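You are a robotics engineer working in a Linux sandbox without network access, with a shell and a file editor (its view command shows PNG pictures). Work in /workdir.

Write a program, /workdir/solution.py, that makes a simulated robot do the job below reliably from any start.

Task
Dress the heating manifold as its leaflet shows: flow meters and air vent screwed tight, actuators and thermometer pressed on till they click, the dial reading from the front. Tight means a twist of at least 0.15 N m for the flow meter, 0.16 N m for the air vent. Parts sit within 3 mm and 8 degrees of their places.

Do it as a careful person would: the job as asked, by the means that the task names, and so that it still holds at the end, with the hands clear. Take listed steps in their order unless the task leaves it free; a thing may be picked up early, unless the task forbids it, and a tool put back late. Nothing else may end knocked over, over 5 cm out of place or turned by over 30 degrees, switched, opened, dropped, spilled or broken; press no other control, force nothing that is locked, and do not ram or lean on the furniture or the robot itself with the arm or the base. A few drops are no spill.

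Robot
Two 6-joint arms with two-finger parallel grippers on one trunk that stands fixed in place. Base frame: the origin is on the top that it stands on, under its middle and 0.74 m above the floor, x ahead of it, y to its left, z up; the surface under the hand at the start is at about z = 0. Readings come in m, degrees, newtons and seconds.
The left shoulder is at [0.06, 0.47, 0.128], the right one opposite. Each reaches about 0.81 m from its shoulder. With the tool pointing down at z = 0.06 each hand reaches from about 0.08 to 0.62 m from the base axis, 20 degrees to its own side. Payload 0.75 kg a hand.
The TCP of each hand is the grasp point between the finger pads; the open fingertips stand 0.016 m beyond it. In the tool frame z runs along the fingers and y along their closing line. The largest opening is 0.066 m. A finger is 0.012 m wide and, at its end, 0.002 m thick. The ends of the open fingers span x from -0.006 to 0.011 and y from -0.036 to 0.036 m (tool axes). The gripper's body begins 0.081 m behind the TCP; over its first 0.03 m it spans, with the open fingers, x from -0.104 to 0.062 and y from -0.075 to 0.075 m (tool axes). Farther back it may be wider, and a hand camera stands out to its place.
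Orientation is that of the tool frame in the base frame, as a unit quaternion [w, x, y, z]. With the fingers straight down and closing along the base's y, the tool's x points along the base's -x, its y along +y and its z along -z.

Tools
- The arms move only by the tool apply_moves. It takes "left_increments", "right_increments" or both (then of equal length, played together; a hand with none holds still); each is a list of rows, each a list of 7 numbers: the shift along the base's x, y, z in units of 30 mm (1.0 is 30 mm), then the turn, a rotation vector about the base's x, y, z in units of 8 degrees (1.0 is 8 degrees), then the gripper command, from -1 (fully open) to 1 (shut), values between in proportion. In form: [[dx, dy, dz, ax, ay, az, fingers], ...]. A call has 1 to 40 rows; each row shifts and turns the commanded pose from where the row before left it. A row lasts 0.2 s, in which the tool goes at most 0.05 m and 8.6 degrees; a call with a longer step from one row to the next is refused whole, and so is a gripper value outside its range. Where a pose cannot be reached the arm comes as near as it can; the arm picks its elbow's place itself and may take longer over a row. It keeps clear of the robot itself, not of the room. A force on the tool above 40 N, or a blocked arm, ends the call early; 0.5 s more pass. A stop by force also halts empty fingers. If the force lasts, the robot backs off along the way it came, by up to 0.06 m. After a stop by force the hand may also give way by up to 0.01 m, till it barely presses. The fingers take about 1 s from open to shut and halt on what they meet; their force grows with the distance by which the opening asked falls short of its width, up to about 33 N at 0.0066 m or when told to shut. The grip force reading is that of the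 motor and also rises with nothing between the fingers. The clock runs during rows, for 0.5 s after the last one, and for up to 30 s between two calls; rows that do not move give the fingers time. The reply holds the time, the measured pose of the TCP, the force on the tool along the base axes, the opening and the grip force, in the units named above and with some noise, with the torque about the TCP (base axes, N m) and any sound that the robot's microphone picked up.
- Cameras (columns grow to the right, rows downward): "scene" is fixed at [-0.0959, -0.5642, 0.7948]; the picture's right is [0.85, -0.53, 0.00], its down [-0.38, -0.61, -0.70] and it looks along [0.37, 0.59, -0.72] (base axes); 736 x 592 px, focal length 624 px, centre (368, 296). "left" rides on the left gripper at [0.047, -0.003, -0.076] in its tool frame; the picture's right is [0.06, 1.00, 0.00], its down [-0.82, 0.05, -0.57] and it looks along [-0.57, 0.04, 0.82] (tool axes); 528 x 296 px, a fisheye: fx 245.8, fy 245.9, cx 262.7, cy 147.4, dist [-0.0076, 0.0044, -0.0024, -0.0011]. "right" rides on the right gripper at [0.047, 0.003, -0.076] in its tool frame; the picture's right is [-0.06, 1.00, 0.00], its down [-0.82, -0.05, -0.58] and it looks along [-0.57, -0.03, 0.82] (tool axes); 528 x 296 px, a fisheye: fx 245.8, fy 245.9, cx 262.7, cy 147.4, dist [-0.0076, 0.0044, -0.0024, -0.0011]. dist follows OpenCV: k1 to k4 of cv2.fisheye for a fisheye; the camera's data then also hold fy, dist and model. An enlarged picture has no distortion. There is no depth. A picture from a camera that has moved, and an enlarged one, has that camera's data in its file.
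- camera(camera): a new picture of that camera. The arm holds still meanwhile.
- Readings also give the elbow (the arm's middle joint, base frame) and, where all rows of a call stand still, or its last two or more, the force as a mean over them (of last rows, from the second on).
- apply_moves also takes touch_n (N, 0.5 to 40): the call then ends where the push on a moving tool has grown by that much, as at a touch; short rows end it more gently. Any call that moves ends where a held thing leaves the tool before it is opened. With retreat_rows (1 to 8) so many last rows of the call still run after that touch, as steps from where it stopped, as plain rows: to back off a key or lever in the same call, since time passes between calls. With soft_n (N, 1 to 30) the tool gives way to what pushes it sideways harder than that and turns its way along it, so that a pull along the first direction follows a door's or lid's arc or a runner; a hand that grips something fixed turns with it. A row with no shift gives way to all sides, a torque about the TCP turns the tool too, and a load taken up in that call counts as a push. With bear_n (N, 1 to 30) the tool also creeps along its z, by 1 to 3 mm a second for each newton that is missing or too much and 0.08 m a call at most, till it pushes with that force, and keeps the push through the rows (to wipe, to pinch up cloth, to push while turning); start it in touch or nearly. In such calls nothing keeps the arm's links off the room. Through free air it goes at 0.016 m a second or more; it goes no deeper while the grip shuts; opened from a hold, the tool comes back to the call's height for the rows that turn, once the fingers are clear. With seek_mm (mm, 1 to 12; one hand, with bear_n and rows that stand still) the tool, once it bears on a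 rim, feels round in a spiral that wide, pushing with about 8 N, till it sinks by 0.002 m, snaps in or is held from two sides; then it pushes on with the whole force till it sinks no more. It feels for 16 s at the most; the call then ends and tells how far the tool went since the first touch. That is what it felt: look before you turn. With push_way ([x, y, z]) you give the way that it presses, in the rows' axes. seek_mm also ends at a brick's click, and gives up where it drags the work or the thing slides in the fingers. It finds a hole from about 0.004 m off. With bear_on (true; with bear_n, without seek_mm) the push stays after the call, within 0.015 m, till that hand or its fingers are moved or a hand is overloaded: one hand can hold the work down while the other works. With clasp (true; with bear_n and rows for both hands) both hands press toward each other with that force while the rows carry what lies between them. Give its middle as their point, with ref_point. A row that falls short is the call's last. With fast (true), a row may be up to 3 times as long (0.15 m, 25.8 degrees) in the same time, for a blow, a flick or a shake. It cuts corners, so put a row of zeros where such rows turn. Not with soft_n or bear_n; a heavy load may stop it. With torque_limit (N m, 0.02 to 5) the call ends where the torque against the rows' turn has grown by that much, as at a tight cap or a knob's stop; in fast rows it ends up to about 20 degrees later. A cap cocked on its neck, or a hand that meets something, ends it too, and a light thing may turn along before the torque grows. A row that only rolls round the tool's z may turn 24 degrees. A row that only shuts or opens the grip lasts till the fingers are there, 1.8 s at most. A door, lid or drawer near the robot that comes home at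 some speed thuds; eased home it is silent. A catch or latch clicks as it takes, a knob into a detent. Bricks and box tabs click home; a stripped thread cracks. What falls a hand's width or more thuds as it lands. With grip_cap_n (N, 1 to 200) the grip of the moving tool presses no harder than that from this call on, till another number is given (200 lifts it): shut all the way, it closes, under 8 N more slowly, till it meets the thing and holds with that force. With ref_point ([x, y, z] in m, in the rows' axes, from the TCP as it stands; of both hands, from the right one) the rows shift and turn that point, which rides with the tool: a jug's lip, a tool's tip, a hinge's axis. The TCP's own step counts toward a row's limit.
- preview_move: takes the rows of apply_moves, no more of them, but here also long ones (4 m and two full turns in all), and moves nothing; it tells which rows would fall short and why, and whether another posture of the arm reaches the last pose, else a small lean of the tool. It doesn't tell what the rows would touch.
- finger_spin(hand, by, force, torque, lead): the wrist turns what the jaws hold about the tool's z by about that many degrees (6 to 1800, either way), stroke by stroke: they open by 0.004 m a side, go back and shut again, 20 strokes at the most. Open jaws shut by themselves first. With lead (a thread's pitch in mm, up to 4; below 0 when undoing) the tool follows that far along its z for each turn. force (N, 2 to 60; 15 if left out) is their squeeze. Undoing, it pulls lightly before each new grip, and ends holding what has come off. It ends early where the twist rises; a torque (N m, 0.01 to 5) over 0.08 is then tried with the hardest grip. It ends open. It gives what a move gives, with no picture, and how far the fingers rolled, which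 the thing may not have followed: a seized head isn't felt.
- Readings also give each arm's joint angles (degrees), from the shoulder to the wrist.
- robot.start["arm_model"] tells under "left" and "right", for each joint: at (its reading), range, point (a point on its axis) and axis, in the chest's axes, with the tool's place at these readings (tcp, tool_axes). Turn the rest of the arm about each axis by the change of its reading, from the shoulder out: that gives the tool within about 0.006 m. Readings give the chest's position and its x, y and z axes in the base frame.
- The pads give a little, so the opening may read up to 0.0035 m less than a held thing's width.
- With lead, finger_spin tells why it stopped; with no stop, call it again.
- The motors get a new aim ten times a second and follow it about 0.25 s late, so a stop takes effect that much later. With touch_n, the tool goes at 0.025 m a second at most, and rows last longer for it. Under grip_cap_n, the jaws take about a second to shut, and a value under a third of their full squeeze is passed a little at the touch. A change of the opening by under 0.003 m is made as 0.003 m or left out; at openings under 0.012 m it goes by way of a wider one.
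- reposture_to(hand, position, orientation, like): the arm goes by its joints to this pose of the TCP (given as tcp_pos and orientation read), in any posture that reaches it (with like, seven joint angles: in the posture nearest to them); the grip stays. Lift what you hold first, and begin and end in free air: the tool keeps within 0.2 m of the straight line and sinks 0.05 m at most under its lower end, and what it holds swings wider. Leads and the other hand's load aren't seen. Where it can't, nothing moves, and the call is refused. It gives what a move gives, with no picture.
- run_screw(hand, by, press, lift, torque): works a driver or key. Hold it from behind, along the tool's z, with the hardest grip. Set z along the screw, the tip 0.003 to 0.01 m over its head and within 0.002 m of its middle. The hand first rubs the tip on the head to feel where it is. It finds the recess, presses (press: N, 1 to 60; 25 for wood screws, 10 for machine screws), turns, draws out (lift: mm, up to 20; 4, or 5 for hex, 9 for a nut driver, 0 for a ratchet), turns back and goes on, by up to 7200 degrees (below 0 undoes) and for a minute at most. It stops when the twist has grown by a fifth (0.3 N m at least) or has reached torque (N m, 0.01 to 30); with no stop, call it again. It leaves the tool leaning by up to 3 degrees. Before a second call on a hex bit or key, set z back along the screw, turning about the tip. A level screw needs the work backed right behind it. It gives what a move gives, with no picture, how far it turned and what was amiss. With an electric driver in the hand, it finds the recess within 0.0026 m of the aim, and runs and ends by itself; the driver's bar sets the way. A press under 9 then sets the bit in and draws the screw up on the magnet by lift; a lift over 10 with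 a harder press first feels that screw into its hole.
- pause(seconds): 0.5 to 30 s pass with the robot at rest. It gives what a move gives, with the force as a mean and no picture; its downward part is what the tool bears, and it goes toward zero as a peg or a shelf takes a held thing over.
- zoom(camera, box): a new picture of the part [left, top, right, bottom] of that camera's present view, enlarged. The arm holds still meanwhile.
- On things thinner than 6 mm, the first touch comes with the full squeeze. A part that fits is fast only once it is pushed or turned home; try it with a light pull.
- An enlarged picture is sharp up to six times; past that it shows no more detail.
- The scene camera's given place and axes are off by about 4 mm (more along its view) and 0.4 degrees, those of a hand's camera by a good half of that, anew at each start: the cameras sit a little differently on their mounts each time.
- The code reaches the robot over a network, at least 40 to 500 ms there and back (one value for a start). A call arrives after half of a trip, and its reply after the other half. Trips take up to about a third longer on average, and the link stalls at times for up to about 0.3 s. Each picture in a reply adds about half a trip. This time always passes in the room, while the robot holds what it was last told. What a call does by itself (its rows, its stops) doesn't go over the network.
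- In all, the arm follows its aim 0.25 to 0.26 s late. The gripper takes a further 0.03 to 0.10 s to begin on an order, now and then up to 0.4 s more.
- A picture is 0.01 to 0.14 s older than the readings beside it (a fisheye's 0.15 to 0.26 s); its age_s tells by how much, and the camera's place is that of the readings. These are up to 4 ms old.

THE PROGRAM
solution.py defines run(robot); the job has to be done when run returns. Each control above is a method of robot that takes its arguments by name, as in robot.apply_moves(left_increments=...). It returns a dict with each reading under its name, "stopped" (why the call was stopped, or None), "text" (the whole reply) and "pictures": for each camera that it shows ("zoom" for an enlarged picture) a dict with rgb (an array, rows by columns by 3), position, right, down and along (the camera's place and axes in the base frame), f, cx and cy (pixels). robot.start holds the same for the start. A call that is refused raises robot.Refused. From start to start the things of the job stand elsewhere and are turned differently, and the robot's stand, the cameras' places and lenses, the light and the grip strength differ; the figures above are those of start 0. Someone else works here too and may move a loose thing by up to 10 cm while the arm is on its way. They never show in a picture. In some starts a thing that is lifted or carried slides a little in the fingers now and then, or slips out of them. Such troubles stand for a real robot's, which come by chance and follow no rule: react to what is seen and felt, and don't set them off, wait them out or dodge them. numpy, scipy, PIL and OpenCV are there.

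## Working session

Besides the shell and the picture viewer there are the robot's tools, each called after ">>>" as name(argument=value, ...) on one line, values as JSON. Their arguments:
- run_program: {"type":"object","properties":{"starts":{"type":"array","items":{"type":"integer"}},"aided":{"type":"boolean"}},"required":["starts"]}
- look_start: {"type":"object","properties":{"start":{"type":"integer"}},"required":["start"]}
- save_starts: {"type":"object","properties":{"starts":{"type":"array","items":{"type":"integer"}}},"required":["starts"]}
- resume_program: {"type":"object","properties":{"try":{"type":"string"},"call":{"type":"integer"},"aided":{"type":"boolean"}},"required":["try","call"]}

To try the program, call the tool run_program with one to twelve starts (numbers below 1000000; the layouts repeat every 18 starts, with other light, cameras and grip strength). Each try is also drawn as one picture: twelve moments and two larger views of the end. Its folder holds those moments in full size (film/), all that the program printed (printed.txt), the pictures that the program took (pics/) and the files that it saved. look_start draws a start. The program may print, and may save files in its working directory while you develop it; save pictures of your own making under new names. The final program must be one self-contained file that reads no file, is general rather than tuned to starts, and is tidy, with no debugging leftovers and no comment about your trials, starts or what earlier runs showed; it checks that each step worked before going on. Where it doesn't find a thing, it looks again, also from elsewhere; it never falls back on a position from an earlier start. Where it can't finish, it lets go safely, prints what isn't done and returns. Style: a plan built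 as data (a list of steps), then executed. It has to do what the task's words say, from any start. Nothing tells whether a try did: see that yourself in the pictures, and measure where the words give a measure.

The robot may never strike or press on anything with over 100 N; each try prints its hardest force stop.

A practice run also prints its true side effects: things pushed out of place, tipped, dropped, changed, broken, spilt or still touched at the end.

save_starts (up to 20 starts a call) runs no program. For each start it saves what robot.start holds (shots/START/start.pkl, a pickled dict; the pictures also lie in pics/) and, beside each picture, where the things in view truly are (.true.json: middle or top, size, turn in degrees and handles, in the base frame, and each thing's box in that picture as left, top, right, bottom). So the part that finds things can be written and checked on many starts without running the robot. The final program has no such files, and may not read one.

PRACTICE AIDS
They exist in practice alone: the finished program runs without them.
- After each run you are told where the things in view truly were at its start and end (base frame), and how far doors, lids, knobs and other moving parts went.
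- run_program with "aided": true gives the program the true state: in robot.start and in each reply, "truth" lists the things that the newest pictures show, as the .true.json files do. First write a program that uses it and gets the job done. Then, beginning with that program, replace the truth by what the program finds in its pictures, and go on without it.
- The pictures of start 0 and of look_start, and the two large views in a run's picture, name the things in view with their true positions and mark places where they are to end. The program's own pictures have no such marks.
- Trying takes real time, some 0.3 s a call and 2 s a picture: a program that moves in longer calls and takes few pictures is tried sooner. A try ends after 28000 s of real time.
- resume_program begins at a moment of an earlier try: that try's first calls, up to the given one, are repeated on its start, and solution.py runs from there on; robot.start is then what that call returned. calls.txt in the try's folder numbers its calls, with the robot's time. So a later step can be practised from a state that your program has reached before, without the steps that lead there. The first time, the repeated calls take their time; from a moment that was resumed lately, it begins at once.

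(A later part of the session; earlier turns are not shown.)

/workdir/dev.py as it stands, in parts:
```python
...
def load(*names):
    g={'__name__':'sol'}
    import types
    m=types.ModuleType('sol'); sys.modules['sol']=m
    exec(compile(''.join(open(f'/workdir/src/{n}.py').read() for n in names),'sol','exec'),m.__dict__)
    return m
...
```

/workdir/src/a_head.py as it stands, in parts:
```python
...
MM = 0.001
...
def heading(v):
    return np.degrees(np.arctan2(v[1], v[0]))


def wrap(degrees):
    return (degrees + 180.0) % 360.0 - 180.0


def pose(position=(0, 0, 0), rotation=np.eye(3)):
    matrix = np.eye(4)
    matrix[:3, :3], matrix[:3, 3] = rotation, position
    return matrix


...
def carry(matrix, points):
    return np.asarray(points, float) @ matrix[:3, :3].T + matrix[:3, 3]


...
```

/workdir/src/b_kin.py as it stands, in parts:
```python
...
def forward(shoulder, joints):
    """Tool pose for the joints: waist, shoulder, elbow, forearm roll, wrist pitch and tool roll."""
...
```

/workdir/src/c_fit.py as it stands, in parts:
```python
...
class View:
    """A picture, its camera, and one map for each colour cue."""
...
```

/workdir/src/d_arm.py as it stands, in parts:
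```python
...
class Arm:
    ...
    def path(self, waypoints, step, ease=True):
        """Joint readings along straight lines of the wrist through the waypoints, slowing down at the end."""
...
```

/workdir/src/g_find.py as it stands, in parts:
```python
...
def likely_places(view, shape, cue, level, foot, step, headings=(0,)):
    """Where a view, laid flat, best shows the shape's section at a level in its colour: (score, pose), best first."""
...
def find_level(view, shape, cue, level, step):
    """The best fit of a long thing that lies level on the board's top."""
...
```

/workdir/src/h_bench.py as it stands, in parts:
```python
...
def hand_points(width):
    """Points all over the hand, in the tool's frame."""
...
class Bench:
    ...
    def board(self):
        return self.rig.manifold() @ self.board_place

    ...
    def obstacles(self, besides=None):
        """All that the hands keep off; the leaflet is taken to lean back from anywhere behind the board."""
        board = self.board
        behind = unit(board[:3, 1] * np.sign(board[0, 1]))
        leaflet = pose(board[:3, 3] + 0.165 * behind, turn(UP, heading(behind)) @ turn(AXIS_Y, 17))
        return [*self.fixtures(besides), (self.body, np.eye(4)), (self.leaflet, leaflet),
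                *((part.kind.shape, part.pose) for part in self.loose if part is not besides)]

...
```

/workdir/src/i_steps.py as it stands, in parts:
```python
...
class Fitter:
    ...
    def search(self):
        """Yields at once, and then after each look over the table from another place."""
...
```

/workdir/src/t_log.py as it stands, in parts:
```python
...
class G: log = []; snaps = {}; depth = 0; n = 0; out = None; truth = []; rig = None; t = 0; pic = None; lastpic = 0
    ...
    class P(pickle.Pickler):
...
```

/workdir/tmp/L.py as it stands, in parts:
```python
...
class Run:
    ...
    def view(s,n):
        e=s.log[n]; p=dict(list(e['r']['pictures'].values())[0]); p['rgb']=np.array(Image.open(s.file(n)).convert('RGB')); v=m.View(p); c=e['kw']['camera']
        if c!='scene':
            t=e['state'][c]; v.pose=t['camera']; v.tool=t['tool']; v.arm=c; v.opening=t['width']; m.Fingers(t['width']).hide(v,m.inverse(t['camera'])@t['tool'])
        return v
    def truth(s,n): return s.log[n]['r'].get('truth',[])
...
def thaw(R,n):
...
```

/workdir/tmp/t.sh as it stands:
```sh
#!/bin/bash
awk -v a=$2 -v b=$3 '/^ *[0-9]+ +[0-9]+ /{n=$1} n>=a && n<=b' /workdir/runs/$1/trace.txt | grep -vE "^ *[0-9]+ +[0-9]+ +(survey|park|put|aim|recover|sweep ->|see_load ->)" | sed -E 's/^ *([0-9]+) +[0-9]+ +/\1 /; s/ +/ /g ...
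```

```bash
cd /workdir/tmp; cat > st.py <<'E'
"""per-step summary of a batch: calls, sim seconds, sinks"""
import re,sys,glob,collections
import numpy as np
K=collections.defaultdict(list); T=collections.defaultdict(list)
for f in sorted(glob.glob(f'/workdir/runs/{sys.argv[1]}_start*/trace.txt')):
    s=f.split('start')[1].split('/')[0]; cur=None; seq=''
    for l in open(f):
        m=re.match(r' *(\d+) +(\d+) +(.*)',l)
        if not m: continue
        n,t,x=int(m[1]),int(m[2]),m[3]
        if x.startswith('=====') and not re.match('===== (done|FAILED)',x): cur=x[6:]; t0=t; seq=''
        elif x.startswith('====='):
            k=re.sub(r' \d$','',cur); T[k].append((t-t0,int(x.split()[3]),int(x.split()[6])))
            if seq: K[k].append(s+':'+seq)
        elif x.startswith('sink'): z=float(x.split('[')[1].split(']')[0].split()[2]); seq+='.' if 'True' in x else f'x{z:.0f}'
        elif x.startswith('entered') and 'False' in x: seq+='E'
        elif 'since the first touch' in x: seq+='S'
        elif x.startswith('push_home'): seq+='P' if 'True' in x else 'p'
        elif x.startswith('lower') and 'False' in x: seq+='|'
        elif x.startswith('SETBACK'): seq+='!'
for k,v in T.items(): v=np.array(v); print(f'{k:32s} n {len(v)} sim med {np.median(v[:,0]):.0f} max {v[:,0].max()} real {np.median(v[:,1]):.0f} cpu {np.median(v[:,2]):.0f}')
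for k,v in K.items(): print(k,' '.join(x[:40] for x in v if re.search('[xESp!]',x)), f'(clean {sum(not re.search("[xESp!]",x) for x in v)})')
E
python3 st.py 028
```

```text
find the manifold                n 12 sim med 10 max 35 real 42 cpu 9
calibrate the left arm           n 12 sim med 28 max 30 real 56 cpu 7
calibrate the right arm          n 12 sim med 22 max 24 real 58 cpu 8
find the parts                   n 12 sim med 70 max 106 real 259 cpu 46
set in the flow meter            n 34 sim med 50 max 166 real 106 cpu 10
screw tight the flow meter       n 33 sim med 73 max 209 real 189 cpu 1
set in the air vent              n 11 sim med 43 max 62 real 88 cpu 11
screw tight the air vent         n 11 sim med 89 max 342 real 198 cpu 2
set in the adapter ring          n 33 sim med 53 max 362 real 89 cpu 10
set in the actuator              n 33 sim med 86 max 154 real 131 cpu 15
press home the actuator          n 33 sim med 0 max 0 real 0 cpu 0
set in the thermometer           n 7 sim med 63 max 202 real 119 cpu 9
press home the thermometer       n 7 sim med 0 max 0 real 0 cpu 0
let go                           n 8 sim med 2 max 9 real 2 cpu 0
draw the hands clear             n 7 sim med 5 max 6 real 5 cpu 0
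set in the flow meter 20:x7x7x5|x7x7x7|x7x6x7|!... 21:x5. 25:!!!!! (clean 31)
set in the air vent 24:x3. (clean 10)
set in the adapter ring 20:!.. 23:.x4S 24:!... 30:!!.. 33:x4S 33:!.. 34:x4S (clean 26)
set in the actuator 20:!.P 30:!..P 33:x3.P (clean 30)
find the manifold 23:!!! (clean 0)
set in the thermometer 27:.x3..P 28:.x3.x3..P 30:.x3.x4.x4|.x4.x3.x4|.x4.x4.x3|!...x3. 31:.x3.x4.x4|.x3.x3..P 35:.x4.x3..P (clean 2)
let go 25:!!!!! (clean 0)
```

```bash
cd /workdir/tmp; ./t.sh 028_start25 14 48 170 | tail -42; grep -B1 -A1 "out of reach" ../runs/028_start{20,24,30,33}/trace.txt | grep '!!' | cut -c20-330
```

```text
15 ===== calibrate the right arm
15 calibrate (right)
16 learn -> sup 1.00 n 86 
19 learn -> sup 0.82 n 1048 err [0.5 0.2 0. ] 0.3
21 learn -> sup 0.82 n 1061 err [0.9 0.9 0. ] 0.3
23 learn -> sup 0.83 n 771 err [1.3 1.4 0. ] 0.3
23 ===== done real 53 s cpu 8 s
23 ===== find the parts
26 observe -> 
 <actuator [385.5 206.4 33.5] tilt 1 sup 0.87 ev 366 err [0.5 6.4 -2.5] tt 0>
 <flow meter [400.1 -227.5 42. ] tilt 0 sup 0.78 ev 121 err [5.1 2.5 0.5] tt 0>
29 observe -> 
 <thermometer [309.4 -332.5 44.6] tilt 1 sup 0.81 ev 314 err [5.2 1.5 3.3] tt 3 dyaw 1.1>
 <air vent [290.8 -238.2 52.4] tilt 0 sup 0.95 ev 272 err [5.8 1.8 -1.6] tt 0>
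 <flow meter [400.2 -227.1 41. ] tilt 0 sup 0.89 ev 169 err [5.2 2.9 -0.5] tt 0>
32 observe -> 
 <air vent [288.9 -238.6 52. ] tilt 0 sup 0.94 ev 266 err [3.9 1.4 -2. ] tt 0>
 <thermometer [310.1 -333.4 42.7] tilt 2 sup 0.91 ev 248 err [6. 0.9 1.5] tt 3 dyaw 0.4>
 <flow meter [400.4 -287.6 39.6] tilt 0 sup 0.99 ev 211 err [5.4 2.4 -1.9] tt 0>
 <flow meter [401.2 -348. 40.1] tilt 1 sup 0.89 ev 167 err [6.1 2. -1.4] tt 0>
 <flow meter [399.3 -227.6 40.2] tilt 0 sup 0.88 ev 163 err [4.3 2.3 -1.3] tt 0>
36 observe -> 
 <actuator [383.3 277.6 35.3] tilt 0 sup 0.88 ev 397 err [-1.7 2.6 -0.7] tt 0>
 <actuator [384.4 202.2 35.6] tilt 0 sup 0.87 ev 387 err [-0.6 2.2 -0.4] tt 0>
 <air vent [289.9 -236.2 56.7] tilt 0 sup 0.89 ev 192 err [4.8 3.8 2.7] tt 0>
 <flow meter [399.4 -227.1 42.5] tilt 0 sup 0.88 ev 126 err [4.4 2.9 1. ] tt 0>
39 observe -> 
 <actuator [386.3 201.6 36.1] tilt 1 sup 0.87 ev 368 err [1.3 1.6 0.1] tt 0>
 <actuator [371. 390.8 30.8] tilt 90 sup 0.90 ev 320 err [-2. 2.8 0.8] tt 90>
 <ring [239.1 262.1 17.2] tilt 3 sup 0.87 ev 232 err [-0.9 0.1 -0.3] tt 0>
 <ring [69.8 251.3 11. ] tilt 1 sup 0.80 ev 183 err [-0.2 -1.7 2.5] tt 0>
 <ring [228.3 422.3 17.7] tilt 20 sup 0.75 ev 132 err [-3.7 -0.9 3.2] tt 21>
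39 ===== done real 245 s cpu 41 s
39 ===== set in the flow meter 1
39 inspect (<flow meter [400.4 -287.6 39.6] tilt 0 sup 0.99 ev 211 err [5.4 2.4 -1.9] tt 0>)
43 observe -> 
 <flow meter [399.2 -288.1 41.7] tilt 0 sup 0.87 ev 159 err [4.2 1.9 0.2] tt 0>
 <flow meter [399.9 -347.9 42. ] tilt 0 sup 0.85 ev 151 err [4.9 2.1 0.5] tt 0>
 <flow meter [398.5 -228.1 41.3] tilt 0 sup 0.80 ev 127 err [3.5 1.9 -0.2] tt 0>
43 plan_move -> right lean 16 to [399.3 33.8 95.6]/0 port
43 take (right, <flow meter [399.2 -288.1 41.7] tilt 0 sup 0.87 ev 159 err [4.2 1.9 0.2] tt 0>, [0. 6.1 34.8]/164)
46 fit <flow meter [399.6 -287.7 40.9] tilt 2 sup 0.74 ev 110 err [4.8 2.2 -0.6] tt 0> moved [0.4 0.4 -0.8]
/trace.txt: 429    978     !! left hand out of reach, approached as far as the arm can: row 1 (row 1: the arm would meet the robot's body; short by 0.004 m and 0.0 degrees)
/trace.txt: 189    523   !! left hand out of reach, approached as far as the arm can: row 1 (row 1: the arm can't take that pose from this posture; short by 0.0 m and 3.0 degrees)
/trace.txt: 328    861     !! left hand out of reach, approached as far as the arm can: row 2 (row 2: the arm would meet the robot's body; short by 0.005 m and 1.0 degrees)
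/trace.txt: 339    888     !! left hand out of reach, approached as far as the arm can: row 2 (row 2: the arm would meet the robot's body; short by 0.006 m and 0.0 degrees)
/trace.txt: 344    855     !! left hand out of reach, approached as far as the arm can: row 2 (row 2: the arm would meet the robot's body; short by 0.005 m and 0.0 degrees)
```

```bash
cd /workdir/tmp; ./t.sh 028_start25 47 53 170 | head -12; cat > dbg2.py <<'E'
from L import *
R=Run('028_start25'); f=thaw(R,39); B=f.bench; arm=f.rig.right
e=R.log[50]['state']['right']; 
for n in range(47,53): print(n,R.log[n]['call'],R.log[n]['state']['right']['tool'][:3,3]*1000,R.log[n]['state']['right']['joints'])
print([(p.kind.name,p.middle*1000) for p in B.loose])
print(B.board[:3,3]*1000,m.heading(B.board[:3,0]))
print([ (w[:3,3]*1000) for s,w in B.obstacles() if s is B.leaflet])
for d,n in (('028_start20',429),('028_start30',328),('028_start30',339),('028_start33',344),('028_start24',189)):
    R=Run(d); e=R.log[n]; rows=np.array(e['kw']['left_increments']); print(d,n,len(rows),R.log[n-1]['state']['left']['tool'][:3,3]*1000,R.log[n-1]['state']['left']['joints'],'->',e['state']['left']['joints'],rows[:2,:3]*30)
E
OMP_NUM_THREADS=1 python3 dbg2.py; ./t.sh 028_start30 322 345 150 | head -30
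```

```text
49 shut_on -> 24.7 [399.8 -282.9 48.6]/165
50 SETBACK in go the right hand has no clear way to [0.4 0. 0.1]
51 SETBACK in go the right hand has no clear way to [0.4 -0.3 0.1]
52 SETBACK in go the right hand has no clear way to [0.4 -0.7 0.1]
53 SETBACK in go the right hand has no clear way to [0.4 -0.3 0.1]
47 apply_moves [ 400.4 -273.1   81.6] [ 34.4  18.2  95.2  -9.4  78.8 -49.3]
48 apply_moves [ 399.9 -281.7   48.8] [ 33.4  19.9  99.4  -9.8  72.7 -49.4]
49 apply_moves [ 399.8 -282.9   48.6] [ 33.4  19.9  99.5 -10.1  72.7 -48.9]
50 apply_moves [ 399.1 -283.    73.4] [ 33.4  17.6  97.7  -9.7  76.7 -49.8]
51 reposture_to [ 399.9 -282.6   74.1] [ 33.4  17.7  97.5  -9.8  76.7 -49.8]
52 reposture_to [ 399.9 -282.5   74. ] [ 33.4  17.7  97.5  -9.8  76.7 -49.7]
[('actuator', array([386.3, 201.6,  36.1])), ('actuator', array([371. , 390.8,  30.8])), ('adapter ring', array([239.1, 262.1,  17.2])), ('adapter ring', array([ 69.8, 251.3,  11. ])), ('adapter ring', array([228.3, 422.3,  17.7])), ('actuator', array([383.3, 277.6,  35.3])), ('air vent', array([ 289.9, -236.2,   56.7])), ('flow meter', array([ 399.4, -227.1,   42.5])), ('dial thermometer', array([ 310.1, -333.4,   42.7])), ('flow meter', array([ 400.4, -287.6,   39.6])), ('flow meter', array([ 401.2, -348. ,   40.1]))]
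[ 480.5 -753.7    9. ] -2.2032867620282093
[array([ 486.8, -588.8,    9. ])]
028_start20 429 6 [175.7 361.8  43. ] [-57.5 -31.  157.   16.6  48.7 -54. ] -> [-57.3 -30.6 157.2  16.8  48.  -53.9] [[ 1.5  0.8 -6.7]
 [ 1.  -0.  -5.6]]
028_start30 328 5 [222.  428.3  56.9] [ -2.6 -24.1 149.4  -9.9  60.   69.8] -> [ -1.5 -23.5 150.6 -11.5  58.1  72.1] [[-1.4 -1.  -6.3]
 [-0.8 -0.7 -4.2]]
028_start30 339 6 [220.4 428.7  42.9] [  -7.6  -19.   148.5   -5.    58.8 -118. ] -> [  -7.8  -18.1  149.1   -5.1   57.3 -117.9] [[-0.6 -0.9 -5.9]
 [-1.1 -0.8 -5.9]]
028_start33 344 7 [176.8 351.4  46.4] [-53.6 -28.5 154.6   8.1  53.4 -43.6] -> [-53.4 -28.  154.6   8.2  52.9 -43.6] [[ 1.2  0.6 -2.3]
 [ 0.7  0.3 -5.1]]
028_start24 189 2 [297.5 -14.2 128.1] [-64.1  40.3  47.9   0.5  93.1  -6.5] -> [-64.1  40.4  47.8   0.5  93.1  -6.5] [[0. 0. 0.]
 [0. 0. 0.]]
324 observe -> 
 <actuator [386.9 273.5 33.9] tilt 0 sup 0.89 ev 370 err [1.9 -1.5 -2.1] tt 0>
 <actuator [386.2 370.3 27.7] tilt 91 sup 0.89 ev 299 err [4.2 -0.7 -2.3] tt 91>
 <ring [217.2 423. 15.9] tilt 19 sup 0.72 ev 134 err [2.2 0.8 1.4] tt 22>
324 plan_move -> left lean 8 to [282.2 58.9 92. ]/0 port
324 take (left, <ring [217.2 423. 15.9] tilt 19 sup 0.72 ev 134 err [2.2 0.8 1.4] tt 22>, [-3.4 -3.4 18.1]/172)
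327 fit <ring [217. 422.8 14.6] tilt 21 sup 0.71 ev 132 err [2. 0.7 0.1] tt 22> moved [-0.3 -0.1 -1.3]
328 !! left hand out of reach, approached as far as the arm can: row 2 (row 2: the arm would meet the robot's body; short by 0.005 m and 1.0 degrees)
329 SETBACK in take the left arm was stopped: out of reach
330 inspect (<ring [217.2 423. 15.9] tilt 19 sup 0.72 ev 134 err [2.2 0.8 1.4] tt 22>)
333 observe -> 
 <ring [217.3 423.7 14.7] tilt 16 sup 0.72 ev 137 err [2.3 1.5 0.2] tt 22>
333 plan_move -> left lean 16 to [282.2 58.9 92. ]/0 port
333 take (left, <ring [217.3 423.7 14.7] tilt 16 sup 0.72 ev 137 err [2.3 1.5 0.2] tt 22>, [0.4 0.4 19.7]/164)
336 fit <ring [217.3 422.2 14.5] tilt 21 sup 0.71 ev 108 err [2.3 0. 0.1] tt 22> moved [0.1 -1.5 -0.2]
339 !! left hand out of reach, approached as far as the arm can: row 2 (row 2: the arm would meet the robot's body; short by 0.006 m and 0.0 degrees)
340 SETBACK in take the left arm was stopped: out of reach
341 inspect (<ring [217.3 423.7 14.7] tilt 16 sup 0.72 ev 137 err [2.3 1.5 0.2] tt 22>)
345 observe -> 
 <ring [215.8 424. 14. ] tilt 20 sup 0.76 ev 164 err [0.8 1.9 -0.4] tt 22>
345 plan_move -> left lean 24 to [282.2 58.9 92. ]/0 port
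345 take (left, <ring [215.8 424. 14. ] tilt 20 sup 0.76 ev 164 err [0.8 1.9 -0.4] tt 22>, [-0.6 -0.6 20.1]/156)
```

```bash
cd /workdir/tmp; cat > body.py <<'E'
from L import *
def near(e,arm,pose):
    sh=np.array([0.06,0.47 if arm=='left' else -0.47,0]); P=m.carry(pose,m.hand_points(round(e['state'][arm]['width'],2)))-sh
    r=np.hypot(P[:,0],P[:,1]); i=np.argmin(r); return r[i]*1000,P[i,2]*1000,m.heading(P[i])
out=[]
for d in sorted(glob.glob('/workdir/runs/02[78]_start*')):
    R=Run(os.path.basename(d)); best=None
    for n,e in R.log.items():
        for arm in ('left','right'):
            if arm+'_increments' in e['kw']:
                t=e['state'][arm]; rd=m.forward(np.array([0.06,0.47 if arm=='left' else -0.47,0.128]),t['joints'])
                a=near(e,arm,rd); bad="robot's body" in e['r']['text']
                if a[0]<125 or bad: out.append((a[0],os.path.basename(d),n,bad,np.array(a),np.array(near(e,arm,t['tool'])),t['joints']))
seen=set()
for o in sorted(out,key=lambda o:o[0]):
    k=(o[1],o[2]//8,o[3])
    if k in seen: continue
    seen.add(k); print(*o[1:])
    if len(seen)>26: break
print([ (o[1:]) for o in out if o[3] and (o[1],o[2]//8,o[3]) not in seen])
E
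OMP_NUM_THREADS=1 python3 body.py | cut -c1-170; ./t.sh 028_start24 183 192 | head -14;  head -12 ../runs/028_start23/trace.txt | cut -c1-150
```

```text
027_start0 412 False [ 69.9 197.9 -31. ] [ 78.3 199.3 -26.8] [-60.1 -43.9 149.7  12.1  67.2 -69. ]
027_start10 15 False [ 72.3 418.   53.2] [ 72.3 418.2  53.2] [ 53.1 -50.3 127.7  -0.4  77.7   0.3]
028_start28 15 False [ 76.7 416.3  53.3] [ 76.8 416.4  53.3] [ 53.1 -49.5 127.8  -0.2  76.7   0.4]
027_start0 409 True [ 80.5 159.5 -26.5] [ 89.2 160.9 -23.1] [-55.5 -38.3 154.9  12.8  55.2 -66.8]
027_start0 361 False [ 82.3 200.5 -28. ] [ 90.4 201.1 -24.2] [-50.7 -39.7 147.3   4.9  67.5 120.3]
028_start33 347 False [ 82.7 220.8 -45.3] [ 88.4 218.7 -45.3] [-44.2 -36.  138.   -1.6  80.4  76.7]
028_start30 331 False [ 85.8 220.8 -16.6] [ 86.9 220.  -18.6] [-18.6 -36.5 137.7   3.4  79.1  71.2]
027_start0 358 True [ 89.7 161.8 -25.8] [ 91.8 189.5 -86.7] [-48.5 -34.  152.4   5.3  56.5 121.6]
027_start7 514 False [ 91.1 133.8 -12.2] [ 88.9 134.   -9.2] [  2.  -25.2 153.9 -16.2  49.4 -64.9]
028_start23 18 False [ 91.5 416.8  53.3] [ 91.5 416.8  53.3] [ 53.4 -46.4 126.5   0.3  75.   -0.3]
027_start17 475 False [ 92.  120.8 -72.7] [ 93.2 119.3 -70.5] [-70.7 -19.6 150.  -14.1  59.1 -50.1]
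028_start20 719 False [ 92.2 206.2  53.6] [ 87.3 204.9  53.1] [ 56.9 -32.  160.6 -58.7  30.1  86.6]
027_start17 470 False [ 92.7 125.5 -70.1] [ 94.2 124.3 -67.9] [-70.2 -22.  149.8 -12.4  59.2 -50.6]
027_start7 511 False [ 93.7 149.8 -12.6] [ 91.4 150.1  -9.6] [  0.6 -26.7 151.4 -13.3  54.1 -68.9]
028_start30 328 True [ 94.4 130.6 -22.2] [ 98.  154.4 -20.1] [ -1.5 -23.5 150.6 -11.5  58.1  72.1]
028_start35 346 False [ 94.8 121.4 -71.5] [ 96.1 120.2 -69.4] [-70.9 -18.3 149.2 -13.6  59.8 -49.2]
027_start5 15 False [ 95.1 417.8  54.1] [ 95.1 417.9  54.1] [ 54.  -45.6 126.   -0.3  74.6   0.6]
028_start24 421 False [ 96.1 220.5 -38.7] [ 99.1 220.2 -38.1] [-51.3 -31.2 136.8  14.5  81.5  65.1]
028_start33 356 False [ 96.2 120.7 -50.5] [102.6 138.4 -53.5] [-59.4 -26.2 153.   13.7  56.8  -9. ]
028_start30 326 False [ 96.3 137.5 -22.3] [100.1 149.7 -22. ] [ -2.6 -24.1 149.4  -9.9  60.   69.8]
028_start21 627 False [ 97.2 207.3  46.7] [ 97.5 205.4  49. ] [ 52.6 -30.3 160.  -59.   28.8  79.8]
028_start33 336 False [ 97.4 220.2 -49.3] [103.2 218.6 -48.9] [-44.3 -36.6 138.1  -1.5  80.7 -12.9]
028_start35 343 False [ 98.  115.1 -69.9] [ 99.3 113.8 -67.8] [-70.  -16.6 149.3 -13.4  57.9 -48.6]
028_start33 335 False [ 98.5 220.8 -49.9] [104.3 219.1 -49.5] [-44.8 -36.4 137.9  -1.4  80.7 -13.5]
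028_start21 548 False [ 98.7 214.   47.1] [ 99.3 212.1  49.4] [ 53.1 -31.1 159.  -55.2  30.4  75.1]
028_start20 721 False [ 98.8 196.4  50.7] [ 93.9 195.2  50.1] [ 54.5 -27.7 160.7 -65.2  26.8  92.2]
028_start20 428 False [ 99.4 234.6 -58.6] [ 96.  140.3 -20.9] [-57.5 -31.  157.   16.6  48.7 -54. ]
[('028_start20', 429, True, array([ 99.6, 232.8, -58.3]), array([ 96.8, 138.5, -20.8]), array([-57.3, -30.6, 157.2,  16.8,  48. , -53.9])), ('028_start30', 339, True, arr
185 shut_on -> 24.4 [297. -12.6 128.7]/180
186 !! stopped in row 14 (left hand): the torque grew by the amount asked
188 stroke -> True twist 0.47 off [0.4 -0.6 0.4] F [-4.5 9. -2.5]
189 !! left hand out of reach, approached as far as the arm can: row 1 (row 1: the arm can't take that pose from this posture; short by 0.0 m and 3.0 
191 longest_stroke -> left lean 0 310
   0      0 ===== find the manifold
   0      0   find_manifold 
   1      1     SETBACK in find_manifold the left arm can't reach [0.3 0.  0.3]
   1      1   recover 
   1      1   find_manifold 
   2      2     SETBACK in find_manifold the left arm can't reach [0.3 0.  0.3]
   2      2   recover 
   2      2   find_manifold 
   3      2     SETBACK in find_manifold the left arm can't reach [0.3 0.  0.3]
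   3      2   recover 
   3      2   find_manifold 
   8     12 ===== done real 44 s cpu 10 s
```

```bash
cd /workdir/tmp; awk '/===== set in the flow meter 1/{f=1} /===== screw tight the flow meter 1/{f=0} f' ../runs/028_start20/trace.txt | sed -E 's/^ *([0-9]+) +[0-9]+ +/\1 /; s/ +/ /g; s/\[ /[/g' | grep -E "fit|learn|sink|plan|SETB" | cut -c1-130 | head -30; awk '/===== set in the adapter ring 1/{f=1} /===== set in the actuator/{f=0} f' ../runs/028_start28/trace.txt | sed -E 's/^ *([0-9]+) +[0-9]+ +/\1 /; s/ +/ /g; s/\[ /[/g' | grep -E "ring|plan|SETB" | cut -c1-130 | head -30
```

```text
147 plan_move -> right lean 16 to [257.5 99.7 95.6]/0 port
150 fit <flow meter [386.9 -351.6 40.4] tilt 0 sup 0.76 ev 228 err [-8.1 -1.6 -1.1] truetilt 0> moved [0.1 -0.6 -0.1]
161 fit <flow meter [256.1 103.5 142.5] tilt 1 sup 0.84 ev 259 err [-3. -1.5 1. ] truetilt 1> moved [-1. 0.5 1. ]
161 learn -> sup 0.83 n 236 err [-4. -2.6 0. ] 0.1
166 sink -> False off [2.8 5.4 6.9] F [7.3 23.2 5.8]
171 sink -> False off [2.4 4.8 6.8] F [7. 22.9 7.1]
176 sink -> False off [0.7 1.7 5.3] F [-4.2 -13.6 0.1]
178 fit <flow meter [259.3 103.5 139.3] tilt 0 sup 0.87 ev 286 err [-3.8 -1.6 0.8] truetilt 0> moved [-0. 0. 0.]
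178 learn -> sup 0.83 n 236 err [-3.9 -2.5 0. ] 0.1
183 sink -> False off [1.9 4.1 6.6] F [8.3 24.1 7.9]
188 sink -> False off [1.6 3.4 6.8] F [0.7 3.8 -0.4]
193 sink -> False off [2.3 3.7 6.6] F [0.6 4.9 13.4]
195 fit <flow meter [259.9 103.5 139.2] tilt 0 sup 0.87 ev 283 err [-3.1 -1.5 0.7] truetilt 0> moved [-0. 0. -0.]
195 learn -> sup 0.82 n 236 err [-3.8 -2.4 0. ] 0.2
197 fit <flow meter [259.4 103.4 139.8] tilt 0 sup 0.86 ev 280 err [-3.6 -1.6 0.3] truetilt 0> moved [0. 0. -0.]
197 learn -> sup 0.84 n 240 err [-3.8 -2.3 0. ] 0.2
202 sink -> False off [2. 4.2 6.8] F [6.1 19.9 5.7]
207 sink -> False off [1.9 4.5 6.5] F [7.1 23.1 7. ]
212 sink -> False off [2. 3.5 6.6] F [3.9 12. 10.4]
213 SETBACK in put the flow meter doesn't go in
216 fit <flow meter [387.6 -352.9 72.8] tilt 1 sup 0.91 ev 319 err [-8.4 -1.8 -0.7] truetilt 0> moved [0.2 -0. -0.1]
218 sink -> True off [0. 0. -2.4] F [0.7 1.5 3.9]
219 sink -> True off [0.6 0.1 0.5] F [-2.1 0. 12.1]
225 plan_move -> right lean 16 to [257.7 100. 95.6]/0 port
228 fit <flow meter [387. -351.8 40.3] tilt 1 sup 0.75 ev 219 err [-7.9 -1.7 -1.2] truetilt 0> moved [-0.2 -2.1 0.5]
234 fit <flow meter [259.8 100.1 143.5] tilt 1 sup 0.85 ev 269 err [-3.2 -2. 1. ] truetilt 1> moved [0.3 0.2 0.9]
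234 learn -> sup 0.84 n 226 err [-4.1 -2.2 0. ] 0.1
239 sink -> True off [0.6 -0.4 0.8] F [1.6 5.7 11. ]
240 fit <flow meter [258. 100.2 123.5] tilt 0 sup 0.83 ev 259 err [-4. -1.8 1. ] truetilt 0> moved [-0. -0.1 -0. ]
240 learn -> sup 0.85 n 193 err [-4.2 -2.4 0. ] 0.1
293 ===== set in the adapter ring 1
293 inspect (<adapter ring [302.9 232.9 14.4] tilt 7 sup 0.88 ev 220 err [5.9 -1.1 -3.1] truetilt 0>)
 <adapter ring [302.3 232.8 14.5] tilt 5 sup 0.88 ev 237 err [5.3 -1.2 -3. ] truetilt 0>
297 plan_move -> None
297 inspect (<adapter ring [494. -310.8 20.5] tilt 43 sup 0.83 ev 132 err [213.7 -137.8 -79.8] truetilt 0>)
301 inspect (<adapter ring [347.6 -1.3 21.5] tilt 38 sup 0.79 ev 92 err [67.6 112. -78.9] truetilt 0>)
 <adapter ring [302.8 233.9 12.9] tilt 5 sup 0.93 ev 269 err [5.9 -0.1 -4.6] truetilt 0>
 <adapter ring [301.9 232.9 16.3] tilt 2 sup 0.89 ev 241 err [4.9 -1.1 -1.2] truetilt 0>
 <adapter ring [301.5 235.7 17.8] tilt 1 sup 0.90 ev 241 err [4.5 1.7 0.3] truetilt 0>
 <adapter ring [302.2 232.2 16.3] tilt 5 sup 0.84 ev 215 err [5.2 -1.8 -1.2] truetilt 0>
 <adapter ring [503.6 702.6 20.8] tilt 37 sup 0.82 ev 133 err [206.3 468.7 3.4] truetilt 0>
334 inspect (<adapter ring [503.6 702.6 20.8] tilt 37 sup 0.82 ev 133 err [206.3 468.7 3.4] truetilt 0>)
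 <adapter ring [301.6 234.6 15.8] tilt 2 sup 0.89 ev 201 err [4.6 0.6 -1.7] truetilt 0>
 <adapter ring [301.6 235.2 14.4] tilt 3 sup 0.86 ev 194 err [4.6 1.2 -3.1] truetilt 0>
366 inspect (<adapter ring [301.6 235.2 14.4] tilt 3 sup 0.86 ev 194 err [4.6 1.2 -3.1] truetilt 0>)
 <adapter ring [302. 233.4 16. ] tilt 5 sup 0.80 ev 186 err [5. -0.6 -1.5] truetilt 0>
370 plan_move -> left lean 8 to [285.2 -53.3 92. ]/0 port
370 take (left, <adapter ring [302. 233.4 16. ] tilt 5 sup 0.80 ev 186 err [5. -0.6 -1.5] truetilt 0>, [-2. 0.5 19. ]/172)
373 fit <adapter ring [301.1 233.3 17.1] tilt 1 sup 0.80 ev 177 err [4.1 -0.7 -0.4] truetilt 0> moved [-0.9 -0.1 1.2]
380 fit <adapter ring [284.8 -52.8 131. ] tilt 1 sup 0.89 ev 179 err [3.8 -0.8 0.5] truetilt 1> moved [-0.4 -0.3 0.1]
382 fit <adapter ring [283.6 -54.1 126.9] tilt 0 sup 0.94 ev 198 err [3.6 -1.1 0.4] truetilt 1> moved [-0. 0.1 0.1]
388 fit <adapter ring [284.3 -53.6 100.6] tilt 3 sup 0.75 ev 89 err [3.3 -0.5 0.1] truetilt 0> moved [0. 0. 0.1]
392 fit <adapter ring [285.1 -54.3 100. ] tilt 2 sup 0.86 ev 170 err [4.1 -0.3 -0.5] truetilt 0> moved [0.3 -0.4 -0.1]
392 see_mounted -> adapter ring 1 -0.076 above seat, spin -118.6
```

```bash
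cd /workdir/tmp; cat > bfind.py <<'E'
from L import *
from multiprocessing import Pool
def cases_():
    for s in range(18): yield ('shot',s)
    for d in sorted(glob.glob('/workdir/runs/02[6-9]_start*')+glob.glob('/workdir/runs/03*_start*')): yield ('run',os.path.basename(d))
def get(c):
    if c[0]=='shot':
        st=pickle.load(open(f'/workdir/shots/{c[1]}/start.pkl','rb')); d=json.load(open(f'/workdir/shots/{c[1]}/pics/000_scene.true.json')); d=d['things'] if isinstance(d,dict) else d
        return m.View(st['pictures']['scene']),d
    R=Run(c[1]); n=[k for k,e in R.log.items() if e['kw'].get('camera')=='scene'][0]; return R.view(n),R.truth(n)
def one(c):
    v,T=get(c); b=[t for t in T if 'board' in t['name']][0]; M=[t for t in T if t['name']=='heating manifold'][0]
    P=m.likely_places(v,m.BOARD,m.RED,-4*MM,m.BOARD_TOP,6*MM,range(0,360,4))[:4]
    f=m.find_level(v,m.BOARD,m.RED,-4*MM,6*MM); B=v.pose@f.placed
    g=m.find_level(v,m.MANIFOLD,m.BRASS,70*MM,4*MM); G=v.pose@g.placed
    return f"{c[1]} board sup {f.support:.2f} n {f.count} err {(B[:2,3]-b['centre'][:2])*1000} {m.wrap(2*(m.heading(B[:3,0])-b['yaw']))/2:.1f} | man {g.support:.2f} {(G[:2,3]-M['centre'][:2])*1000} {m.wrap(m.heading(G[:3,0])-M['yaw']):.1f} | "+' '.join(f"{s:.2f}@{np.linalg.norm(p[:2,3]-b['centre'][:2])*1000:.0f}" for s,p in P)
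if __name__=='__main__':
    C=[c for c in cases_() if c[0]=='run']
    for r in Pool(2).imap(one,C): print(r)
E
OMP_NUM_THREADS=1 python3 bfind.py
```

```text
multiprocessing.pool.RemoteTraceback: 
"""
Traceback (most recent call last):
  File "/workdir/tmp/bfind.py", line 12, in one
    v,T=get(c); b=[t for t in T if 'board' in t['name']][0]; M=[t for t in T if t['name']=='heating manifold'][0]
                  ~~~~~~~~~~~~~~~~~~~~~~~~~~~~~~~~~~~~~~^^^
IndexError: list index out of range
"""

The above exception was the direct cause of the following exception:

Traceback (most recent call last):
  File "/workdir/tmp/bfind.py", line 19, in <module>
    for r in Pool(2).imap(one,C): print(r)
             ~~~~~~~~~~~~^^^^^^^
IndexError: list index out of range
```

```bash
cd /workdir/tmp; sed -i "s/return R.view(n),R.truth(n)/return R.view(n),[t for k in sorted(R.log)[:60] for t in R.truth(k)]/" bfind.py; OMP_NUM_THREADS=1 python3 bfind.py 2>&1 | tail -30
```

```text
026_start11 board sup 0.87 n 290 err [1.5 8.9] 0.5 | man 0.72 [-0.6  8.4] 0.1 | 0.23@10 0.13@380 0.12@386 0.11@380
027_start0 board sup 0.67 n 290 err [ 2.3 16. ] 0.7 | man 0.88 [-1.4 14.1] -0.1 | 0.20@17 0.18@95 0.14@319 0.13@388
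027_start1 board sup 0.79 n 290 err [9.1 8.2] 0.3 | man 0.84 [ 3.  -1.2] 0.1 | 0.21@4 0.15@237 0.14@749 0.11@395
027_start10 board sup 0.82 n 290 err [0.9 0.6] -0.1 | man 0.83 [-3.4 -1.8] -0.3 | 0.20@4 0.16@184 0.12@290 0.11@282
027_start13 board sup 0.73 n 290 err [ 4.1 -3.8] -0.0 | man 0.40 [  4.3 -85.7] -1.7 | 0.19@385 0.19@11 0.13@736 0.13@716
027_start16 board sup 0.69 n 268 err [-2.7 10.3] 0.2 | man 0.89 [-3.4  9. ] -0.1 | 0.19@17 0.13@312 0.13@353 0.11@283
027_start17 board sup 0.80 n 290 err [-1.7  3.4] 0.1 | man 0.80 [-7.5 -4.1] 0.3 | 0.21@11 0.15@215 0.14@765 0.11@379
027_start3 board sup 0.64 n 290 err [ 8.1 -2. ] -0.1 | man 0.86 [ 2.7 -5.7] -0.5 | 0.17@19 0.15@308 0.15@375 0.11@275
027_start4 board sup 0.77 n 290 err [11.1  5.4] 0.1 | man 0.81 [ 5.3 -0.4] 0.1 | 0.20@8 0.17@167 0.13@304 0.12@762
027_start5 board sup 0.78 n 290 err [6.7 8.7] 0.5 | man 0.82 [12.6  1.8] 0.0 | 0.20@15 0.15@243 0.14@368 0.13@828
027_start6 board sup 0.69 n 290 err [  5.3 -20. ] 0.1 | man 0.88 [  2.7 -17.2] 0.5 | 0.22@19 0.19@151 0.17@402 0.13@451
027_start7 board sup 0.81 n 290 err [6.3 2.8] -0.2 | man 0.83 [-0.2 -3.2] -0.9 | 0.20@3 0.17@173 0.13@299 0.12@765
027_start8 board sup 0.84 n 290 err [0.7 2. ] 0.1 | man 0.84 [-3.3 -3. ] 0.2 | 0.20@8 0.14@209 0.12@752 0.11@247
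028_start20 board sup 0.72 n 290 err [ 10.7 -10.2] -0.1 | man 0.53 [ 6.4 -7.3] 1.0 | 0.21@765 0.19@8 0.17@445 0.14@680
028_start21 board sup 0.60 n 290 err [ 0.5 15.2] 0.5 | man 0.85 [-2.7 12.4] 0.1 | 0.19@11 0.16@400 0.15@320 0.13@239
028_start23 board sup 0.60 n 258 err [2.3 1.4] -0.6 | man 0.75 [0.1 0.4] -0.4 | 0.17@16 0.13@392 0.11@285 0.10@603
028_start24 board sup 0.70 n 290 err [27.6 10.9] 0.1 | man 0.85 [16.   2.6] 0.0 | 0.19@29 0.15@212 0.14@282 0.14@326
028_start25 board sup 0.46 n 290 err [ 171.1 -749.4] 89.9 | man 0.72 [17.5  2.1] -0.1 | 0.23@751 0.22@722 0.19@16 0.16@743
028_start27 board sup 0.70 n 268 err [-2.1  7.4] -0.4 | man 0.91 [-3.3  6. ] -0.6 | 0.19@13 0.11@316 0.11@360 0.09@345
028_start28 board sup 0.76 n 290 err [-0.7  2.9] -0.1 | man 0.79 [-1.9  8. ] -0.3 | 0.19@11 0.16@376 0.15@284 0.12@602
028_start30 board sup 0.95 n 290 err [ 1.6 -3.6] -0.0 | man 0.82 [ 0.7 -4.4] -0.1 | 0.19@8 0.14@393 0.11@383 0.10@293
028_start31 board sup 0.66 n 290 err [ 1.7 23. ] 0.1 | man 0.85 [-3.1 16.5] 0.1 | 0.21@25 0.15@245 0.15@295 0.14@364
028_start33 board sup 0.84 n 290 err [14.9 -9.2] -0.3 | man 0.82 [11.9 -6.9] -0.4 | 0.19@14 0.17@122 0.13@417 0.13@374
028_start34 board sup 0.71 n 290 err [-5.2  8.1] -0.2 | man 0.91 [-9.  10.2] -0.3 | 0.20@14 0.14@372 0.13@704 0.13@728
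028_start35 board sup 0.87 n 290 err [ 4.3 -0.5] -0.1 | man 0.90 [ 2.4 -1.3] -0.0 | 0.21@3 0.15@380 0.13@740 0.13@403
```

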